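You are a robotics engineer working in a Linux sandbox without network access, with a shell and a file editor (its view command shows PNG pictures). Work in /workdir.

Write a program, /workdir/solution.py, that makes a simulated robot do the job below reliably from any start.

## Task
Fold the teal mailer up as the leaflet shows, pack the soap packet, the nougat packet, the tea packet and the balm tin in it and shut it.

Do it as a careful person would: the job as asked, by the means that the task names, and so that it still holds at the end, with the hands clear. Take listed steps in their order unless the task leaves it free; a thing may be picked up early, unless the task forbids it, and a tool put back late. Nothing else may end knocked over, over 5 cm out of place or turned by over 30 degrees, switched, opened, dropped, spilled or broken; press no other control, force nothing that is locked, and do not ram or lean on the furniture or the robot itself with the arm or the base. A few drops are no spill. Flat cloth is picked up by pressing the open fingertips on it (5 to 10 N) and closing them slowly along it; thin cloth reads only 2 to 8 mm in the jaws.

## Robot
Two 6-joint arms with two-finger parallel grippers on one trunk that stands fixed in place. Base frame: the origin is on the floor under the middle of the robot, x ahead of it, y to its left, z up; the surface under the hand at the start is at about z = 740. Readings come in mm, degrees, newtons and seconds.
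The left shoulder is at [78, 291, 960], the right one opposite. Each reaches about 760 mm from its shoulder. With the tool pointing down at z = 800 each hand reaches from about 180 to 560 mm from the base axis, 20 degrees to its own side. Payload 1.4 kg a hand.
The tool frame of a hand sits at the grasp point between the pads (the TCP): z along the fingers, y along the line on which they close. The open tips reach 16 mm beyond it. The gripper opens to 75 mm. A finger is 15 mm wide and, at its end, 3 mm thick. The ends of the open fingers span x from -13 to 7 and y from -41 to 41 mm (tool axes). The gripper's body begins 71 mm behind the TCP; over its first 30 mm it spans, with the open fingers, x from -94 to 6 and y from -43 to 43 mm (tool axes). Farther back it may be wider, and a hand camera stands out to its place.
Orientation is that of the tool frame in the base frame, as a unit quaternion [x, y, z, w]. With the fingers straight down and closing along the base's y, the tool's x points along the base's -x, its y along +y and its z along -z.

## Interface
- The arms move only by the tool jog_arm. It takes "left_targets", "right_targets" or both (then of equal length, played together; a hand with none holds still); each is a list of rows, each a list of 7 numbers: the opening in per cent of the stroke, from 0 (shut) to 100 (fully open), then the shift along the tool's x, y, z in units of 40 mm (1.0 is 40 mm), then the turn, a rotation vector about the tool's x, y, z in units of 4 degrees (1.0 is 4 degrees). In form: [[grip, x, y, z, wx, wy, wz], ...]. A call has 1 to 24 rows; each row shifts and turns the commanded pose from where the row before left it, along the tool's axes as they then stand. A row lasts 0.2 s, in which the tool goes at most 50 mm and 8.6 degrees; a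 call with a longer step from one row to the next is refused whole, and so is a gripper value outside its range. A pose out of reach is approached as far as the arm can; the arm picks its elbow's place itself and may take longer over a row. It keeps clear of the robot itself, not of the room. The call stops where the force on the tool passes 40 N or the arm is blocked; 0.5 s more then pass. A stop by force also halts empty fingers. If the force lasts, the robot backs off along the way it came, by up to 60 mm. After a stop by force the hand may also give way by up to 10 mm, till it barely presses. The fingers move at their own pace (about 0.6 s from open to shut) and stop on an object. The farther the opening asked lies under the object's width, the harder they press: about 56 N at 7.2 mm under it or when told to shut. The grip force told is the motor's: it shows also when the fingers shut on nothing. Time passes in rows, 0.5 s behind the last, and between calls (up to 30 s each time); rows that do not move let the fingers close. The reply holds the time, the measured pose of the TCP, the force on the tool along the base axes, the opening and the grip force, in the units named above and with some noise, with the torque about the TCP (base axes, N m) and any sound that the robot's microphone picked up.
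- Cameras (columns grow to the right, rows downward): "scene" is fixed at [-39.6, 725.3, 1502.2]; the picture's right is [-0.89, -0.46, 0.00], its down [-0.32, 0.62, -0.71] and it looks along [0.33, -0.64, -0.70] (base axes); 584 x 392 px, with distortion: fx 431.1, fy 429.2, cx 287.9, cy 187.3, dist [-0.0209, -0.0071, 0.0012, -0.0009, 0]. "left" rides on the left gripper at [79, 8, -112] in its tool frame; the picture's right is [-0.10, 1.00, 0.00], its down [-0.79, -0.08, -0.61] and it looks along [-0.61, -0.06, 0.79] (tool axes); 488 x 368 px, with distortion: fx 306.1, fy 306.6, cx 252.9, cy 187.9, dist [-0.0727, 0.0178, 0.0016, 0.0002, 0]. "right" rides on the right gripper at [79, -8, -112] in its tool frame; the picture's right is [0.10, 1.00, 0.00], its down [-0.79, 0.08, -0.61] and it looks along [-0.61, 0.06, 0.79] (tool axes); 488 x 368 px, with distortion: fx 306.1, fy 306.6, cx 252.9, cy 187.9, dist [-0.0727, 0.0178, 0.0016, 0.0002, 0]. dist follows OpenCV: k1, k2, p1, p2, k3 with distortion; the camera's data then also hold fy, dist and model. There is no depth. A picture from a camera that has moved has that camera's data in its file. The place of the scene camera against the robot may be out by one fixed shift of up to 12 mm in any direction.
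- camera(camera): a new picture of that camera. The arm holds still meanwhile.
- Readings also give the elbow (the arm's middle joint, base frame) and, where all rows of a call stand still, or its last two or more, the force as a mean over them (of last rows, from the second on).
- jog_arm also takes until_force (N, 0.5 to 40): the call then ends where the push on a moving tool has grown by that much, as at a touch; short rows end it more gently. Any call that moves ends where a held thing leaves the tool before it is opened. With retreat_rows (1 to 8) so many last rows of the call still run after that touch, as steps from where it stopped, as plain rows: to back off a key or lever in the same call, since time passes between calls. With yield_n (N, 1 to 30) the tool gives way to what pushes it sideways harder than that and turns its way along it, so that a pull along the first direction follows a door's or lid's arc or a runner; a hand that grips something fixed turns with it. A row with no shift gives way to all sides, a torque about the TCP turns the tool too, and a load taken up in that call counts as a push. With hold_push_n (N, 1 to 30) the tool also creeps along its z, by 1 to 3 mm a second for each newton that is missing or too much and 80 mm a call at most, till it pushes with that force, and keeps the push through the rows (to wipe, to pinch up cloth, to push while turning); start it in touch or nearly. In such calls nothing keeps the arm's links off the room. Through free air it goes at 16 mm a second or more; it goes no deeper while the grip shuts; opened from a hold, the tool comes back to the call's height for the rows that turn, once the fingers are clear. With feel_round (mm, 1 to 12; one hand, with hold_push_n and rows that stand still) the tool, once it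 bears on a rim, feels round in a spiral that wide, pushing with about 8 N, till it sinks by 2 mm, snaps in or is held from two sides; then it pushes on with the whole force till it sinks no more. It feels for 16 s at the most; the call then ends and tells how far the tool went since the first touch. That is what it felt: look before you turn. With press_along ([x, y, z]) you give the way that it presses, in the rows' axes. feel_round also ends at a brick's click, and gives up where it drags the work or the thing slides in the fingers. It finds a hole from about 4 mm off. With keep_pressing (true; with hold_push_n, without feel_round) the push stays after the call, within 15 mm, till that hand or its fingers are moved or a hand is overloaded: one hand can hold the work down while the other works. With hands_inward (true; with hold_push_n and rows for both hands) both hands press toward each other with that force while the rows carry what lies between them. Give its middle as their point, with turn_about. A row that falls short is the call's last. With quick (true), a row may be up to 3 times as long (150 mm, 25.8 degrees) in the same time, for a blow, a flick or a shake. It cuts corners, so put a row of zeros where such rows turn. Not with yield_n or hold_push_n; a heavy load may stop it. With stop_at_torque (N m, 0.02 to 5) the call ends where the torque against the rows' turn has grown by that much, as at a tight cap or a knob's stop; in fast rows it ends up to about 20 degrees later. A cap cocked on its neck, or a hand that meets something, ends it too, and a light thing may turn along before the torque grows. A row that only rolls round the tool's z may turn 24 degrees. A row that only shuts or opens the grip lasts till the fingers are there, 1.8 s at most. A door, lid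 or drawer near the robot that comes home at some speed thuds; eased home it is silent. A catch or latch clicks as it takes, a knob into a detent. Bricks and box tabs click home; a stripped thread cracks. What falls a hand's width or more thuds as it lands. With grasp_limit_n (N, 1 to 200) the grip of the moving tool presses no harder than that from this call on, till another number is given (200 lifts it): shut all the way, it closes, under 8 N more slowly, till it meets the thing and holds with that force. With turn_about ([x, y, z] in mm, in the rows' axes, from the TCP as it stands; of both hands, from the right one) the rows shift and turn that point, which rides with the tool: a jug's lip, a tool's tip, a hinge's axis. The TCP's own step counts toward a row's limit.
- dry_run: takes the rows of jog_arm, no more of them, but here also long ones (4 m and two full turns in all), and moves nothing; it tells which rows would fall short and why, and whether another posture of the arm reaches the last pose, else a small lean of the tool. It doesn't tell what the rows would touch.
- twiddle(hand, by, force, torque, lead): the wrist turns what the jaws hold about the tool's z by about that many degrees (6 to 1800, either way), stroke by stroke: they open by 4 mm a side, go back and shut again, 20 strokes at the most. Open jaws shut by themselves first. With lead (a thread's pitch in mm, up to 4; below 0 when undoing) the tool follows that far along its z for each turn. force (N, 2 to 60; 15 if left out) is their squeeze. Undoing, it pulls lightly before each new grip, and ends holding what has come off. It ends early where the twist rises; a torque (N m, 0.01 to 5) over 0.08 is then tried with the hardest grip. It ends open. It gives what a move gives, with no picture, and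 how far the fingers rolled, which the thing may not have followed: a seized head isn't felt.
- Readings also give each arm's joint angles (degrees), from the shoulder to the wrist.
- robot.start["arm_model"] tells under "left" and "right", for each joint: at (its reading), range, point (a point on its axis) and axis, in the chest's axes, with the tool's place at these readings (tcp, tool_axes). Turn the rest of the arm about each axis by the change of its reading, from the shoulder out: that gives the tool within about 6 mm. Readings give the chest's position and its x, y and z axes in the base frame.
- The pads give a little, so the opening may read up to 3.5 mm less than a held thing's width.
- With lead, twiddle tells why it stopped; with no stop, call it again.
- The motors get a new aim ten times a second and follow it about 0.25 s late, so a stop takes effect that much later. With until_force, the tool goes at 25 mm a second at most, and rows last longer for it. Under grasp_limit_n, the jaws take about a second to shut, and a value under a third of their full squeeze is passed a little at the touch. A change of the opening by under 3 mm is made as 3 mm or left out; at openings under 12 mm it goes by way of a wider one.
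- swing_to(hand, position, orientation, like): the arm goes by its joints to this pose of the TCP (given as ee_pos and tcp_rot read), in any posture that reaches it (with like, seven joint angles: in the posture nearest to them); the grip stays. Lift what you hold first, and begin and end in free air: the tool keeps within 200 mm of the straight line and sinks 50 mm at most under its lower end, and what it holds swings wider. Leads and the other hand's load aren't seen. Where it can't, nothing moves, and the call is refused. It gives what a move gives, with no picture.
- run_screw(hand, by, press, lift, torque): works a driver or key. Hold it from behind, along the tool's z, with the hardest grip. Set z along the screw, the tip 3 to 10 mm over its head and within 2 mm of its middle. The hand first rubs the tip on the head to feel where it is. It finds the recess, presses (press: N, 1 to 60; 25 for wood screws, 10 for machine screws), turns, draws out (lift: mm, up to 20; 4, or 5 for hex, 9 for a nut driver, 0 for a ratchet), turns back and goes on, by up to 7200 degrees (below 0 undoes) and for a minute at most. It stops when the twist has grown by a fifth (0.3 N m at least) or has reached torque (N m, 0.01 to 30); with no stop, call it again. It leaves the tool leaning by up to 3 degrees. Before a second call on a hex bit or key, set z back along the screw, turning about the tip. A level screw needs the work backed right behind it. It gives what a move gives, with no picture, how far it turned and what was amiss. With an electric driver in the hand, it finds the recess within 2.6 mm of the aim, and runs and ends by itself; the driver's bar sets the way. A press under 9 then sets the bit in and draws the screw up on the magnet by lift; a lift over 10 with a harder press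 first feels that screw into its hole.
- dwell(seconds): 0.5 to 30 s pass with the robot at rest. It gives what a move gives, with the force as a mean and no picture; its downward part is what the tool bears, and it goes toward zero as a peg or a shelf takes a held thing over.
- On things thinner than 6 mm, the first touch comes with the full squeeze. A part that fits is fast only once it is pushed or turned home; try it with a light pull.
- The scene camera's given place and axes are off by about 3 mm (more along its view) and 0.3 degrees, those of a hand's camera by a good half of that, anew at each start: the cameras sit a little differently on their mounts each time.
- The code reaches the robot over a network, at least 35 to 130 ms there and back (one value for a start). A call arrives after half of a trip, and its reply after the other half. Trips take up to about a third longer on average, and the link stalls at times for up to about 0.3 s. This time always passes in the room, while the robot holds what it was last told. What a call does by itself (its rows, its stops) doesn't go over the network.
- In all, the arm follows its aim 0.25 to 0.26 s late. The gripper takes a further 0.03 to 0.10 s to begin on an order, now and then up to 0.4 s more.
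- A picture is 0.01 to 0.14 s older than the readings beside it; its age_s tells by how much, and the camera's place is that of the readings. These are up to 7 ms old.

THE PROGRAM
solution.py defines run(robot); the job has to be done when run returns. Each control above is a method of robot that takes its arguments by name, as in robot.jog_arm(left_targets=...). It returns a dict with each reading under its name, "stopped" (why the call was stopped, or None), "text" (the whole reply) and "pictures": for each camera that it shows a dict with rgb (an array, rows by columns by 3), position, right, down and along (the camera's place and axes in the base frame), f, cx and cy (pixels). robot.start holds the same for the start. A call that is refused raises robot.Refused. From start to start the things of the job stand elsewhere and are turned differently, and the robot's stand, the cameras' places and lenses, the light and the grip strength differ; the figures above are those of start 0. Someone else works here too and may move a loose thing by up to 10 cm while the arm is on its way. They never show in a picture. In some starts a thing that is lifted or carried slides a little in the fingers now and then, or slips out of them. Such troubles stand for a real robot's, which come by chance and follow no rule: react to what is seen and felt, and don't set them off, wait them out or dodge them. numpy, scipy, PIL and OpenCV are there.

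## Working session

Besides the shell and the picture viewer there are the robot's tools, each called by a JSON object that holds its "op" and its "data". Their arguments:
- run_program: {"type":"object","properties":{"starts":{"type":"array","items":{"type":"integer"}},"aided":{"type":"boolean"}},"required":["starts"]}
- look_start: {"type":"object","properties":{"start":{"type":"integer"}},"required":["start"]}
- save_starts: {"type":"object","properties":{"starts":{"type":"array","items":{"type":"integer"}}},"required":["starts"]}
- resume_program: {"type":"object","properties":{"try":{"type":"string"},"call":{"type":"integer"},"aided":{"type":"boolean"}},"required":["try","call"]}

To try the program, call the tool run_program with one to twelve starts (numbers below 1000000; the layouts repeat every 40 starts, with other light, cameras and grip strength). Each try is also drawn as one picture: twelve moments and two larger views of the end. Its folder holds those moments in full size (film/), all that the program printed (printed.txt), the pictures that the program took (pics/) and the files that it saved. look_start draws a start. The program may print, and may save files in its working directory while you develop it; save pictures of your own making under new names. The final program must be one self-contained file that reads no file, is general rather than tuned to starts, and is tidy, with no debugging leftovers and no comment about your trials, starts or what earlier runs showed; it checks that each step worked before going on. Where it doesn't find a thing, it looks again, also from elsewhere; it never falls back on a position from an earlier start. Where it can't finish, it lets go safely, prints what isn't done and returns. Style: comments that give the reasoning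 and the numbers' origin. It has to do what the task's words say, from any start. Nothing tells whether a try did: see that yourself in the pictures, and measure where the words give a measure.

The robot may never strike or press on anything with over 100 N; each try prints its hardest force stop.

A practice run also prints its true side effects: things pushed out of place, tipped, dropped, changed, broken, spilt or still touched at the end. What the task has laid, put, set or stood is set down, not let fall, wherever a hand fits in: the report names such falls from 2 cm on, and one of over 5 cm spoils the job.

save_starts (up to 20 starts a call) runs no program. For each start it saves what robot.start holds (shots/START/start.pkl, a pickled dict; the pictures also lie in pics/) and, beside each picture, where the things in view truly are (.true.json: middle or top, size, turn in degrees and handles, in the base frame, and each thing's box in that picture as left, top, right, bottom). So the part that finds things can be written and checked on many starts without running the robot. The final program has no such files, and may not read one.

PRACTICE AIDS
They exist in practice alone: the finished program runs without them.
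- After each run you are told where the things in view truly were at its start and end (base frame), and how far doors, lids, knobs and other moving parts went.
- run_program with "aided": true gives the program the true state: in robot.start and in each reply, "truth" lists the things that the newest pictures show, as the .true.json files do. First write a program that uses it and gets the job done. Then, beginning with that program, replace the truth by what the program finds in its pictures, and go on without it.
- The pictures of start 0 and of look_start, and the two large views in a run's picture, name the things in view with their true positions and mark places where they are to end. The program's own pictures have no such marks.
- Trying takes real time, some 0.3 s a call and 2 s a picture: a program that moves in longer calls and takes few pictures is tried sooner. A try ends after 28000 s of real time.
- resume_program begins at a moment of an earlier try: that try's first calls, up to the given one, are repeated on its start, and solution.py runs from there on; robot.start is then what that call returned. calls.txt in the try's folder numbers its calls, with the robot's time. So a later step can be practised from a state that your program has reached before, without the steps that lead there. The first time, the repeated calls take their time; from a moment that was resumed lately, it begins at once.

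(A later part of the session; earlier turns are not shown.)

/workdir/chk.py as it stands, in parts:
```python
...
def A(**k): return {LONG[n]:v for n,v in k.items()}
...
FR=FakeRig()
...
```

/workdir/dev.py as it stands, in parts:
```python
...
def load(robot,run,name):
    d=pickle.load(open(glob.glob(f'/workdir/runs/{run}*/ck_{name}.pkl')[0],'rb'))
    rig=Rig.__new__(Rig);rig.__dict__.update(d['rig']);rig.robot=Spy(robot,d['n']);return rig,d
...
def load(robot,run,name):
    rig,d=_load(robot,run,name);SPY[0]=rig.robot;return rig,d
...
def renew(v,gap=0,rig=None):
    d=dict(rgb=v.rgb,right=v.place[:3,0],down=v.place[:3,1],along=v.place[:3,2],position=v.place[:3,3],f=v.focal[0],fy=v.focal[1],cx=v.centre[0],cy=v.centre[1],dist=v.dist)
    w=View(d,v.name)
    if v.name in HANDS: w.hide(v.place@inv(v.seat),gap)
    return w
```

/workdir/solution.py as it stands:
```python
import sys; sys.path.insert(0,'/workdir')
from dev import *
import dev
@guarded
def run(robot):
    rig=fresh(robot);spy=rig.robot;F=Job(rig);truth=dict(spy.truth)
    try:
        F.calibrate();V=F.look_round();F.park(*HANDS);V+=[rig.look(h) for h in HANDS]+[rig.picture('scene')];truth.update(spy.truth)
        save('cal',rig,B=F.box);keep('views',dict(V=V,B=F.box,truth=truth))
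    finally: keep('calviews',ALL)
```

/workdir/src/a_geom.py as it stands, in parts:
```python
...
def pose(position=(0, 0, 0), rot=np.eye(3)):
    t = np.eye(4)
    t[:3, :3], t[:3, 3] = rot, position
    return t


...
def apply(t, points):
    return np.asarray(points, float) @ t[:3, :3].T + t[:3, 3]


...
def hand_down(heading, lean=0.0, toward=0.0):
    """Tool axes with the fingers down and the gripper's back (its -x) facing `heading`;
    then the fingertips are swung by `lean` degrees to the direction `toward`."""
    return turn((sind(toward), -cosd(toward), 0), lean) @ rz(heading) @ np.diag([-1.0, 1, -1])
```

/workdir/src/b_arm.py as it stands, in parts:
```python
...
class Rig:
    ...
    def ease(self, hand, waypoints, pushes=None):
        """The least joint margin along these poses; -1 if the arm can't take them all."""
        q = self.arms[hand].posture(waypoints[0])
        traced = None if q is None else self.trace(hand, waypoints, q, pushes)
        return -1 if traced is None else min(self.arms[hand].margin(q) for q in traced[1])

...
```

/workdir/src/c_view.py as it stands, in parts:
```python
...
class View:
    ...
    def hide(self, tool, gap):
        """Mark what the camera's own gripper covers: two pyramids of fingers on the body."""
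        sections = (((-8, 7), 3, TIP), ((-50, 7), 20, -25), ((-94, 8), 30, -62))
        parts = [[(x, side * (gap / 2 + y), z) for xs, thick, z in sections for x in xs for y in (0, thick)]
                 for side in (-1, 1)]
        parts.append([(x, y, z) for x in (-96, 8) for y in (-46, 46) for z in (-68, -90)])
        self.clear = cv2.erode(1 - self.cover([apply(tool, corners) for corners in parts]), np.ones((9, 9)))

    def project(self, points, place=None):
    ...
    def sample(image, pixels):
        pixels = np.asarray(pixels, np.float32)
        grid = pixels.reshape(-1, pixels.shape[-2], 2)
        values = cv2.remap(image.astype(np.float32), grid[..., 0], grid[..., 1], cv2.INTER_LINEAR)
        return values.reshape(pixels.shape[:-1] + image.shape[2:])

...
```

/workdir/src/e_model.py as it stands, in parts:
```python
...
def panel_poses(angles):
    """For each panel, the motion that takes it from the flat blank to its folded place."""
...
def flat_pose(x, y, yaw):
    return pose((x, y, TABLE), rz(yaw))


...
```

```bash
cd /workdir; cat dev.py chk.py last.sh; sed -n '/^def run/,$p' solution.py; cat t11.py; python3 -c "
import numpy as np
p=np.load('truepose.npy'); 
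for i,r in enumerate(p): print(i, r[:2].round(), round(np.degrees(r[2])))"
```

```text
"""dev harness: loads src/*.py into one namespace, logs, checkpoints"""
import glob,pickle,os,time,traceback
for _f in sorted(glob.glob('/workdir/src/*.py')): exec(compile(open(_f).read(),_f,'exec'))
np.set_printoptions(precision=1,suppress=True,linewidth=200)
def log(*a,**k):
    with open('log.txt','a') as f: print(*a,file=f,**k)
SHORT={'front wall':'F','back wall':'B','lid':'lid','tuck flap':'T','left front ear':'lfe','right front ear':'rfe','left back ear':'lbe','right back ear':'rbe','left outer wall':'lo','left wall top':'lt','left inner wall':'li','right outer wall':'ro','right wall top':'rt','right inner wall':'ri','left lid wing':'lw','right lid wing':'rw'}
class Spy:
    def __init__(s,robot,n=0):
        s.robot=robot;s.Refused=robot.Refused;s.start=dict(robot.start);s.n=n;s.truth={};s.see(robot.start);s.t=0
    def see(s,r):
        s.truth={t['name']:t for t in r.get('truth',[])}
    def __getattr__(s,name):
        def call(**kw):
            r=getattr(s.robot,name)(**kw);s.n+=1;s.see(r);s.t=r.get('time',s.t)
            if r.get('stopped'): log('   #%d stopped: %s'%(s.n,r['stopped']))
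            for l in r['text'].split('\n'):
                if any(w in l for w in('short','heard')): log('   #%d'%s.n,l[:200])
            return r
        return call
    def angles(s): return {v:s.truth['teal mailer '+k]['now'] for k,v in SHORT.items() if 'teal mailer '+k in s.truth}
    def state(s,only=None):
        m=s.truth.get('teal mailer');a=s.angles()
        return ('' if only else '#%d '%s.n)+s.delta(dict(a,**(dict(x=m['centre'][0],y=m['centre'][1],yaw=m['yaw'],tilt=m['tilt']) if m else {})))
    seen={}
    def delta(s,a):
        ch={k:v for k,v in a.items() if abs(v-s.seen.get(k,0))>=1.5};s.seen.update(ch);return ' '.join(f'{k}={v:.0f}' for k,v in ch.items())
    def box(s):
        m=s.truth['teal mailer'];return pose([*m['centre'][:2],740],rz(m['yaw']))
def save(name,rig,**kw):
    d={k:v for k,v in rig.__dict__.items() if k!='robot'}
    pickle.dump(dict(rig=d,n=rig.robot.n,**kw),open(f'ck_{name}.pkl','wb'));log(f'== checkpoint {name} at call {rig.robot.n}')
def load(robot,run,name):
    d=pickle.load(open(glob.glob(f'/workdir/runs/{run}*/ck_{name}.pkl')[0],'rb'))
    rig=Rig.__new__(Rig);rig.__dict__.update(d['rig']);rig.robot=Spy(robot,d['n']);return rig,d
def tipT(B,p,R): return B@pose(np.array(p,float)-R@[0,0,TIP],R)
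def tip(rig,h,B): return apply(inv(B)@rig.where(h),[0,0,TIP])
def shot(rig,*cams):
    for c in cams or ['scene']: rig.picture(c)
def relocate(rig,h,B):
    v=rig.picture(h);f=fit_camera(v,inv(B)@v.place,(30,20,12,8,5,3,3))
    Bn=v.place@inv(f[0]);p=apply(inv(Bn)@rig.where(h),[0,0,TIP]);w=apply(Bn,[p[0],p[1],0])
    R=rz(yaw_of(Bn));return pose([*(w-R@[p[0],p[1],0])[:2],740],R)
def ptT(B,p,R,pt): return B@pose(np.array(p,float)-R@np.array(pt,float),R)
def ptat(rig,h,B,pt): return apply(inv(B)@rig.where(h),pt)
def leanof(rig,h,B):
    z=(inv(B)@rig.where(h))[:3,2];return np.degrees([np.arctan2(z[0],-z[2]),np.arctan2(z[1],-z[2])])
def segd(a0,a1,b0,b1):
    u=a1-a0;v=b1-b0;w=a0-b0
    a=(u*u).sum(-1)+1e-9;b=(u*v).sum(-1);c=(v*v).sum(-1)+1e-9;d=(u*w).sum(-1);e=(v*w).sum(-1)
    s=np.clip((b*e-c*d)/(a*c-b*b+1e-6),0,1);t=np.clip((b*s+e)/c,0,1);s=np.clip((b*t-d)/a,0,1)
    return np.linalg.norm(w+s[...,None]*u-t[...,None]*v,axis=-1)
CAPN=['motor','back','front','cam','brk','rail','f+','f-','g+','g-','fore','wrist','w2']
def capsules(arm,q,op):
    T,P,A=arm.chain(q);s=arm.side;o=op/2
    C=np.array([[-44,0,-170,-44,0,-110,34],[-80,-28,-87,-80,28,-87,17],[-10,-28,-87,-10,28,-87,17],[85,-8,-112,85,8,-112,24],[0,0,-110,70,0,-120,14],[-44,-45,-95,-44,45,-95,14],
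     [0,o+2,12,0,o+12,-60,7],[0,-o-2,12,0,-o-12,-60,7],[0,o+2,12,-80,o+12,-58,7],[0,-o-2,12,-80,-o-12,-58,7]],float)
    return np.r_[apply(T,C[:,:3]),P[2:5]],np.r_[apply(T,C[:,3:6]),P[3:6]],np.r_[C[:,6],40,50,30]
def clearance(arms,q,op=(0,0)):
    a0,a1,ra=capsules(arms[LEFT],q[0],op[0]);b0,b1,rb=capsules(arms[RIGHT],q[1],op[1])
    d=segd(a0[:,None],a1[:,None],b0[None],b1[None])-ra[:,None]-rb;i,j=np.unravel_index(d.argmin(),d.shape)
    return round(d.min()),CAPN[i],CAPN[j]
def offline(i=15):
    st=pickle.load(open(f'/workdir/shots/{i}/start.pkl','rb'));return {h:Arm(st,h) for h in HANDS}
def ik(arm,T,push=None):
    az=np.degrees(np.arctan2(T[1,3]-300*arm.side,T[0,3]-60));best=None
    for roll in (0,-80,80):
        c,q,m=arm.command_for(T,np.array([-az,30,90,60,90,roll]),push)
        if m<.5: return q
def guarded(f):
    def run(robot):
        t=time.time()
        try: f(robot)
        except Exception: log(traceback.format_exc()[-500:])
        log('wall %.0f'%(time.time()-t))
    return run
SPY=[None]
def note(*a,end=None): log(*a,'|',SPY[0].state(end) if SPY[0] else '',end=';  ' if end else None)
_load=load
def load(robot,run,name):
    rig,d=_load(robot,run,name);SPY[0]=rig.robot;return rig,d
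def fresh(robot):
    SPY[0]=Spy(robot);return Rig(SPY[0])
def truebox(spy):
    m=spy.truth['teal mailer'];B=pose([*m['centre'][:2],740],rz(m['yaw']));P=[];Q=[]
    for k,t in spy.truth.items():
        for nm,x in(('left outer wall',-98.3),('right outer wall',98.3)):
            if k.endswith(nm): P.append([x,0]);Q.append(t['pivot'][:2])
        for nm,y in(('front wall',-56.4),('back wall',56.4)):
            if k.endswith(nm): P.append([0,y]);Q.append(t['pivot'][:2])
    P=np.array(P+[[0,0]],float);Q=np.array(Q+[m['centre'][:2]])
    f=lambda x:np.r_[(P@rz(x[2])[:2,:2].T+x[:2]-Q).ravel(),x[2]-m['yaw']]
    x=least_squares(f,[*m['centre'][:2],m['yaw']]).x;return pose([x[0],x[1],740],rz(x[2]))
def cheat(F,off=(3.8,-.4,0)):
    F.rig.picture('scene');F.box=shifted(truebox(F.rig.robot),off);note('box',F.box[:2,3],round(yaw_of(F.box),1))
DEBUG=False
ALL=[]
def keep(name,obj):
    import gzip;pickle.dump(obj,open(name+'.pkl','wb'))
def renew(v,gap=0,rig=None):
    d=dict(rgb=v.rgb,right=v.place[:3,0],down=v.place[:3,1],along=v.place[:3,2],position=v.place[:3,3],f=v.focal[0],fy=v.focal[1],cx=v.centre[0],cy=v.centre[1],dist=v.dist)
    w=View(d,v.name)
    if v.name in HANDS: w.hide(v.place@inv(v.seat),gap)
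    return w
from dev import *
LONG={'F':'front','B':'back','lid':'lid','T':'tuck','lfe':'left front ear','rfe':'right front ear','lbe':'left back ear','rbe':'right back ear','lo':'left outer','lt':'left top','li':'left inner','ro':'right outer','rt':'right top','ri':'right inner','lw':'left wing','rw':'right wing'}
SH={v:k for k,v in LONG.items()};SH['floor']='floor'
def A(**k): return {LONG[n]:v for n,v in k.items()}
def boxpts(x0,x1,y0,y1,z0,z1,d=6):
    g=[np.linspace(a,b,max(2,int(abs(b-a)/d)+1)) for a,b in((x0,x1),(y0,y1),(z0,z1))]
    P=np.stack(np.meshgrid(*g,indexing='ij'),-1);m=np.zeros(P.shape[:3],bool);m[[0,-1]]=1;m[:,[0,-1]]=1;m[:,:,[0,-1]]=1
    return P[m]
def cyl(a,b,r,d=7):
    a=np.array(a,float);b=np.array(b,float);u=unit(b-a);v=unit(np.cross(u,[.3,.5,.8]));w=np.cross(u,v)
    t=np.linspace(0,1,int(np.linalg.norm(b-a)/d)+2);an=np.linspace(0,6.283,int(6.283*r/d)+3)
    return (a+t[:,None,None]*(b-a)+r*(np.cos(an)[:,None]*v+np.sin(an)[:,None]*w)).reshape(-1,3)
_c={}
def cloud(gap):
    gap=round(gap)
    if gap in _c: return _c[gap]
    out={}
    for s,n in((1,'+'),(-1,'-')):
        t=[];f=[]
        for h in np.arange(0,87,3.):
            x0=-8-min(h,78)*(86/78);th=3+min(h,78)*25/78
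            p=boxpts(x0,7,gap/2,gap/2+th,16-h,16-h,3);p=p[(np.isclose(p[:,0],x0))|(np.isclose(p[:,0],7))|np.isclose(p[:,1],gap/2)|np.isclose(p[:,1],gap/2+th)]
            (t if h<12 else f).append(np.unique(p,axis=0)*[1,s,1])
        out['tip'+n]=np.vstack(t);out['fin'+n]=np.vstack(f)
    out['rail']=boxpts(-94,6,-45,45,-101,-71);out['motor']=cyl((-44,0,-101),(-44,0,-190),34)
    out['cam']=np.vstack([cyl((-10,0,-130),(75,0,-122),7),boxpts(72,100,-22,22,-135,-105)])
    _c[gap]=out;return out
def polydist(P,poly):
    a=poly;b=np.roll(poly,-1,0);e=b-a;d=P[:,None,:2]-a
    t=np.clip((d*e).sum(-1)/(e*e).sum(-1),0,1);dist=np.linalg.norm(d-t[...,None]*e,axis=-1).min(1)
    cr=((a[:,1]>P[:,None,1])!=(b[:,1]>P[:,None,1]))&(d[...,0]<d[...,1]*e[:,0]/(e[:,1]+1e-12));dist[cr.sum(1)%2==1]=0
    return np.hypot(dist,np.maximum(np.abs(P[:,2]-1.5)-1.5,0))
ARMS=offline(8)
def handpts(hand,T,gap,B,q=None):
    """T in box frame"""
    out={k:apply(T,v) for k,v in cloud(gap).items()}
    if q is not None:
        _,P,_=ARMS[hand].chain(q);P=apply(inv(B),P)
        out['wrist']=np.vstack([cyl(P[3],P[4],36,10),cyl(P[4],P[5],34,10)]);out['fore']=cyl(P[2],P[3],36,14)
    return out
def near(pts,angles,lim=12,skip=()):
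    ps=panel_poses(angles);res={}
    for n,(par,at,inw,poly) in PANELS.items():
        if SH[n] in skip: continue
        Ti=inv(ps[n]);lo=poly.min(0)-lim;hi=poly.max(0)+lim
        for k,p in pts.items():
            l=apply(Ti,p);l=l[(np.abs(l[:,2]-1.5)<lim+1.5)&(l[:,:2]>lo).all(1)&(l[:,:2]<hi).all(1)]
            if len(l):
                d=polydist(l,poly).min()
                if d<lim: res[SH[n]+':'+k]=int(d)
    for k,p in pts.items():
        if not k.startswith(('tip','fin')) and p[:,2].min()<lim: res['table:'+k]=int(p[:,2].min())
    return res
from scipy.spatial import cKDTree
def hh(a,b):
    return int(cKDTree(np.vstack(list(a.values()))).query(np.vstack(list(b.values())),distance_upper_bound=60)[0].clip(0,60).min())
class FakeRig(Rig):
    def __init__(s): s.arms=ARMS
FR=FakeRig()
def tp(p,R,jaw=0): return pose(np.asarray(p,float)-R@(0,jaw,TIP),R)
def check(hand,T,gap,angles,B,otherq=None,lim=12,skip=('floor',),q0=None):
    q=ARMS[hand].posture(B@T) if q0 is None else q0
    ok=q is not None and FR.trace(hand,[B@T],q)
    if ok: q=ok[1][0]
    r=near(handpts(hand,T,gap,B,q),angles,lim,skip)
    s=('m%d'%ARMS[hand].margin(q) if ok else 'UNREACH' if q is None else 'PLATE/LIM')
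    if otherq is not None and q is not None:
        qs=(q,otherq) if hand==LEFT else (otherq,q);s+=' arm%s'%(clearance(ARMS,qs,(gap,0) if hand==LEFT else (0,gap)),)
    return q,s+' '+' '.join(f'{k}={v}' for k,v in r.items())
def draw(scenes,out='v/a.png',sc=1.0):
    rows=[]
    for hands,angles in scenes:
        ims=[]
        for ax in([[1,0,0],[0,-1,0]],[[1,0,0],[0,0,-1]],[[0,1,0],[0,0,-1]]):
            W,H=int(520*sc),int(320*sc);im=np.full((H,W,3),255,np.uint8);ax=np.array(ax,float);o=np.array([W/2,H/2 if ax[1,1] else H-15])
            f=lambda p:(p@ax.T*sc+o).astype(np.int32)
            for pts,c in zip(hands,[(200,60,60),(60,60,200)]):
                for p in pts.values():
                    u=f(p);u=u[(u>=0).all(1)&(u<[W,H]).all(1)];im[u[:,1],u[:,0]]=c
            ps=panel_poses(angles)
            for n,(_,_,_,poly) in PANELS.items(): cv2.polylines(im,[f(apply(ps[n],np.c_[poly,0*poly[:,0]+1.5]))],True,(0,120,0),1)
            cv2.rectangle(im,(0,0),(W-1,H-1),(180,180,180));ims.append(im)
        rows.append(np.hstack(ims))
    cv2.imwrite(out,np.vstack(rows))
class Dummy:
    def __getattr__(s,n): return lambda **k:None
class Mock(Rig):
    """follows true poses exactly and records them"""
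    def __init__(s):
        s.arms=ARMS;s.robot=Dummy();s.opening={h:75 for h in HANDS};s.rec=[]
        s.aim={h:pose((230,400*ARMS[h].side,1000),hand_down(0)) for h in HANDS};s.q={h:ARMS[h].posture(s.aim[h]) for h in HANDS};s.qc=dict(s.q)
    def joints(s,h): return s.q[h]
    def where(s,h): return s.aim[h]
    def force(s,h): return np.zeros(3)
    def gap(s,h): return 9
    reading={"left_grasp_force":9,"right_grasp_force":9}
    def play(s,paths,openings=None,pushes=None,**o):
        n=max(len(p) for p in paths.values());pl={}
        for h,p in paths.items():
            p=list(p)+[p[-1]]*(n-len(p));t=s.trace(h,p,pushes=(pushes or {}).get(h))
            if t is None:
                k=next(i for i in range(1,n+1) if s.trace(h,p[:i],pushes=(pushes or {}).get(h)) is None)
                raise Trouble(f'{h} cant reach row {k}/{n} {apply(p[k-1],(0,0,16))} {ARMS[h].posture(p[k-1])}')
            g=list(np.atleast_1d((openings or {}).get(h,s.opening[h])));pl[h]=p,s.trace(h,p)[1],g+[g[-1]]*(n-len(g)),t[1]
        for i in range(n):
            for h,(p,q,g,qc) in pl.items(): s.aim[h],s.q[h],s.opening[h],s.qc[h]=p[i],q[i],g[i],qc[i]
            s.rec.append((list(pl),dict(s.aim),dict(s.q),dict(s.opening),dict(s.qc)))
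        return True
def report(F,label,angles,push=(),skip=(),lim=10,by=LEFT):
    """push: hinges that give way (in order); angles is updated"""
    rig=F.rig;worst={};mm=99;ac=(999,);B=F.box;last=None;ang=dict(angles);snap=[]
    kids=lambda n:[n]+[k for c,v in PANELS.items() if v[0]==n for k in kids(c)]
    for i,(hs,aim,q,op,qc) in enumerate(rig.rec):
        pts={h:handpts(h,inv(B)@aim[h],op[h],B,q[h]) for h in HANDS if h in hs or push}
        for n in push:
            for _ in range(60):
                if not near({k:v for k,v in pts[by].items() if k[:3] in('tip','fin')},ang,.8,[v for k,v in SH.items() if k not in kids(LONG[n])]): break
                ang[LONG[n]]=ang.get(LONG[n],0)+1
        sk=['floor',*skip]
        if len(pts)==2:
            d=hh(*pts.values())
            if d<worst.get('hands',(25,))[0]: worst['hands']=(d,i)
        for h in pts:
            for k,v in near(pts[h],ang,lim,sk).items():
                if h==by and k.split(':')[1][:3] in('tip','fin') and any(LONG.get(k.split(':')[0]) in kids(LONG[n]) for n in push): continue
                k=h[0].upper()+'.'+k.rstrip('+-')
                if v<worst.get(k,(99,))[0]: worst[k]=(v,i)
        mm=min(mm,*[ARMS[h].margin(qc[h]) for h in hs]);ac=min(ac,clearance(ARMS,(qc[LEFT],qc[RIGHT]),(op[LEFT],op[RIGHT]))+(i,))
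        snap.append(([pts[h] for h in pts],dict(ang)))
    print(f'{label}: n={len(rig.rec)} m={mm:.0f} arm={ac}',*[f'{n}->{ang.get(LONG[n])}' for n in push],*[f'{k}={v[0]}@{v[1]}' for k,v in worst.items()])
    rig.rec=[];return snap
def mock(X=450,yaw=-90,Y=0):
    F=Closer(Mock());F.box=pose([X,Y,740],rz(yaw));return F
import dev;dev.note=lambda *a,**k:None
dev.save=lambda *a,**k:None
ls -d /workdir/runs/*|tail -1
def run(robot):
    rig=fresh(robot);spy=rig.robot;F=Job(rig);truth=dict(spy.truth)
    try:
        F.calibrate();V=F.look_round();F.park(*HANDS);V+=[rig.look(h) for h in HANDS]+[rig.picture('scene')];truth.update(spy.truth)
        save('cal',rig,B=F.box);keep('views',dict(V=V,B=F.box,truth=truth))
    finally: keep('calviews',ALL)
from dev import *
import json
ims=[]
for s in (0,7,13,14,18):
    d=pickle.load(open(f'runs/078_start{s}/views.pkl','rb'));V=[renew(v) for v in d['V'][:8]];B=d['B']
    t0=time.time();T=Table(V,apply(B,(0,55,0)));t1=time.time()
    b,a,q=fit_mailer(V[6:8],shifted(B,(60,-50,0)),{});t2=time.time()
    tr=d['truth'];off=B[:2,3]-tr['teal mailer']['centre'][:2]
    print(s,T.hue,T.near,T.far,'box',b[:2,3]-B[:2,3],round(yaw_of(b)-yaw_of(B),1),{k:round(v) for k,v in a.items() if abs(v)>2},round(q,2),'t %.1f %.1f'%(t1-t0,t2-t1),'off',off)
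    im=(sum(np.dstack([v.from_above(v.rgb[...,c]) for c in (2,1,0)]) for v in V)/np.maximum(1,sum(v.from_above(np.ones(v.clear.shape)) for v in V))[...,None]).astype(np.uint8)
    for m,c in((T.top,(255,255,255)),(T.leaflet,(255,0,0))): im[cv2.morphologyEx(m.astype(np.uint8),cv2.MORPH_GRADIENT,np.ones((2,2)))>0]=c
    for th in things_to_pack():
        p=th.spot(T,V,T.top&~T.leaflet);P=None if p is None else th.fit(T,V,p);t=tr.get(th.name)
        print('   ',th.name,None if P is None else (P[:2,3]-t['centre'][:2] if t else P[:2,3],round((yaw_of(P)-t['yaw']+90)%180-90) if t else 0),np.round(getattr(th,'quality',0),2)*[100,1])
    ims.append(im[::-1,::-1])
cv2.imwrite('v/a.png',np.vstack([np.hstack(ims[:3]),np.hstack(ims[3:]+[0*im])]))
0 [308.  36.] -134
1 [455. -31.] -176
2 [465. -70.] -57
3 [314. 166.] -51
4 [462. -21.] -52
5 [451. 113.] -127
6 [422. -94.] 67
7 [501.  51.] 84
8 [376. -87.] -10
9 [437. -33.] 172
10 [ 303. -163.] -14
11 [408.  15.] -169
12 [ 447. -105.] -127
13 [ 409. -154.] 32
14 [533.  69.] 144
15 [333. -41.] -85
16 [542.  43.] 123
17 [342. -65.] 116
18 [470.  43.] -113
19 [573. -69.] 95
```

```bash
cd /workdir; cat > t12.py <<'E'
from chk import *
d=pickle.load(open('runs/078_start0/views.pkl','rb'));V={v.name:v for v in d['V'][:2]}
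def gaze(p,target,off=20):
    rot=hand_down(0)
    for _ in range(4):
        s=np.subtract(target,p+rot@(79,0,-112));h=np.degrees(np.arctan2(s[1],s[0]))
        rot=hand_down(h,np.degrees(np.arctan2(np.hypot(*s[:2]),-s[2]))-off,h)
    return pose(p,rot),h,np.degrees(np.arctan2(np.hypot(*s[:2]),-s[2]))-off
B=flat_pose(435,0,-90)
for p in[(320,260,1035),(300,260,1000),(280,260,1020),(260,280,1000),(280,220,1000),(300,300,980),(330,280,960),(260,220,960),(240,200,1000),(300,150,1020),(260,120,1020)]:
    T,h,l=gaze(np.array(p,float),(450,0,790))
    v=renew(V[LEFT]);v.place=T@V[LEFT].seat;v.hide(T,75)
    out=[]
    for ang in({},A(B=85,F=85)):
        ps=panel_poses(ang);P=np.vstack([apply(B@ps[n],SLABS[n]) for n in PANELS]);out.append(round(float(v.sample(v.clear,v.project(P)[None]).mean()),2))
    print(p,round(h),round(l),round(FR.ease(LEFT,[T])),out)
E
python3 t12.py
```

```text
(320, 260, 1035) -63 35 17 [0.84, 0.82]
(300, 260, 1000) -60 40 27 [0.86, 0.83]
(280, 260, 1020) -57 39 22 [0.88, 0.85]
(260, 280, 1000) -56 43 20 [0.9, 0.87]
(280, 220, 1000) -52 39 35 [0.88, 0.83]
(300, 300, 980) -63 46 21 [0.9, 0.89]
(330, 280, 960) -66 46 30 [0.86, 0.82]
(260, 220, 960) -49 45 33 [0.88, 0.84]
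(240, 200, 1000) -43 40 37 [0.88, 0.85]
(300, 150, 1020) -44 29 32 [0.82, 0.78]
(260, 120, 1020) -32 30 33 [0.84, 0.8]
```

```bash
cd /workdir; cat > t12.py <<'E'
import json,glob,numpy as np
for s in range(20):
    T={}
    for f in glob.glob(f'shots/{s}/pics/*.true.json'):
        d=json.load(open(f));d=d if isinstance(d,list) else d.get('things',d)
        for t in d:T[t['name']]=t
    if s==0: print([k for k in T if 'mailer ' not in k]);print({k:v for k,v in T['teal mailer'].items()})
    o=[]
    for n in('soap packet','nougat packet','tea packet','balm tin'):
        if n in T:
            c=T[n]['centre'];sd=np.sign(c[1]);b=np.degrees(np.arctan2(c[1]-300*sd,c[0]-60))
            o.append('%4d %4d r%3d a%3d'%(c[0],c[1],np.hypot(c[0]-60,abs(c[1])-300),(T[n].get('yaw',0)-b+90)%180-90))
        else:o.append(' '*19)
    print(s,' | '.join(o))
E
python3 t12.py
```

```text
['teal mailer', 'soap packet', 'nougat packet', 'tea packet']
{'name': 'teal mailer', 'centre': [308.0, 36.0, 741.0], 'size': [196.0, 113.0, 3.0], 'yaw': -134.0, 'tilt': 0, 'foot_top_z': [740.0, 743.0], 'box': [47, -14, 239, 137]}
0  346  397 r302 a 41 |  340  476 r330 a-56 |  282 -228 r233 a  2 |                    
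1  672  163 r627 a 60 |  485  163 r446 a  0 |  357 -493 r354 a-73 |  510 -445 r472 a-59
2  334  243 r279 a-62 |  462  351 r405 a 12 |  510 -453 r475 a-20 |  419 -382 r368 a-75
3  204  453 r210 a 41 |  289  451 r274 a 47 |  377 -189 r335 a-12 |  417 -291 r357 a-35
4  653  287 r593 a 81 |  416  253 r359 a 63 |  339 -196 r297 a 36 |  375 -375 r323 a 12
5  363  427 r328 a-44 |  375  316 r315 a  8 |  433 -187 r389 a 27 |  568 -321 r508 a 54
6  245  244 r193 a-33 |  361  147 r337 a 17 |  600 -247 r542 a 74 |  218 -227 r174 a-11
7  486  477 r461 a 45 |  561  369 r505 a-87 |  422 -259 r364 a-83 |  296 -128 r292 a -7
8  225  265 r168 a-60 |  215  170 r202 a-71 |  242 -246 r189 a-17 |  375 -298 r315 a-61
9  334  243 r279 a 81 |  239  145 r236 a-15 |  340 -400 r297 a 29 |  507 -381 r454 a-74
10  193  130 r215 a-53 |  292  197 r253 a 16 |  235 -547 r302 a  4 |  463 -475 r439 a-65
11  311  223 r262 a 33 |  434  221 r382 a-72 |  304 -332 r246 a -3 |  568 -292 r508 a 70
12  537  264 r478 a-49 |  470  169 r430 a 21 |  451 -446 r417 a  9 |  629 -423 r582 a-53
13  369  302 r309 a 10 |  492  212 r440 a-49 |  473 -366 r418 a-68 |  642 -396 r589 a-66
14  468  360 r412 a-89 |  573  332 r513 a -6 |  507 -373 r452 a 67 |  403 -327 r344 a-42
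15  413  387 r363 a-59 |  245  243 r193 a-36 |  601 -251 r543 a-16 |  394 -432 r359 a-42
16  366  336 r308 a 82 |  264  162 r246 a-52 |  431 -315 r371 a-57 |  330 -321 r270 a 65
17  339  262 r281 a-16 |  424  199 r377 a 16 |  214 -395 r180 a 20 |  321 -385 r274 a 45
18  432  327 r372 a 70 |  548  322 r488 a-45 |  640 -392 r587 a-49 |  469 -277 r409 a 89
19  393  291 r333 a  4 |  435  185 r392 a  6 |  505 -401 r456 a 13 |  421 -288 r361 a  6
```

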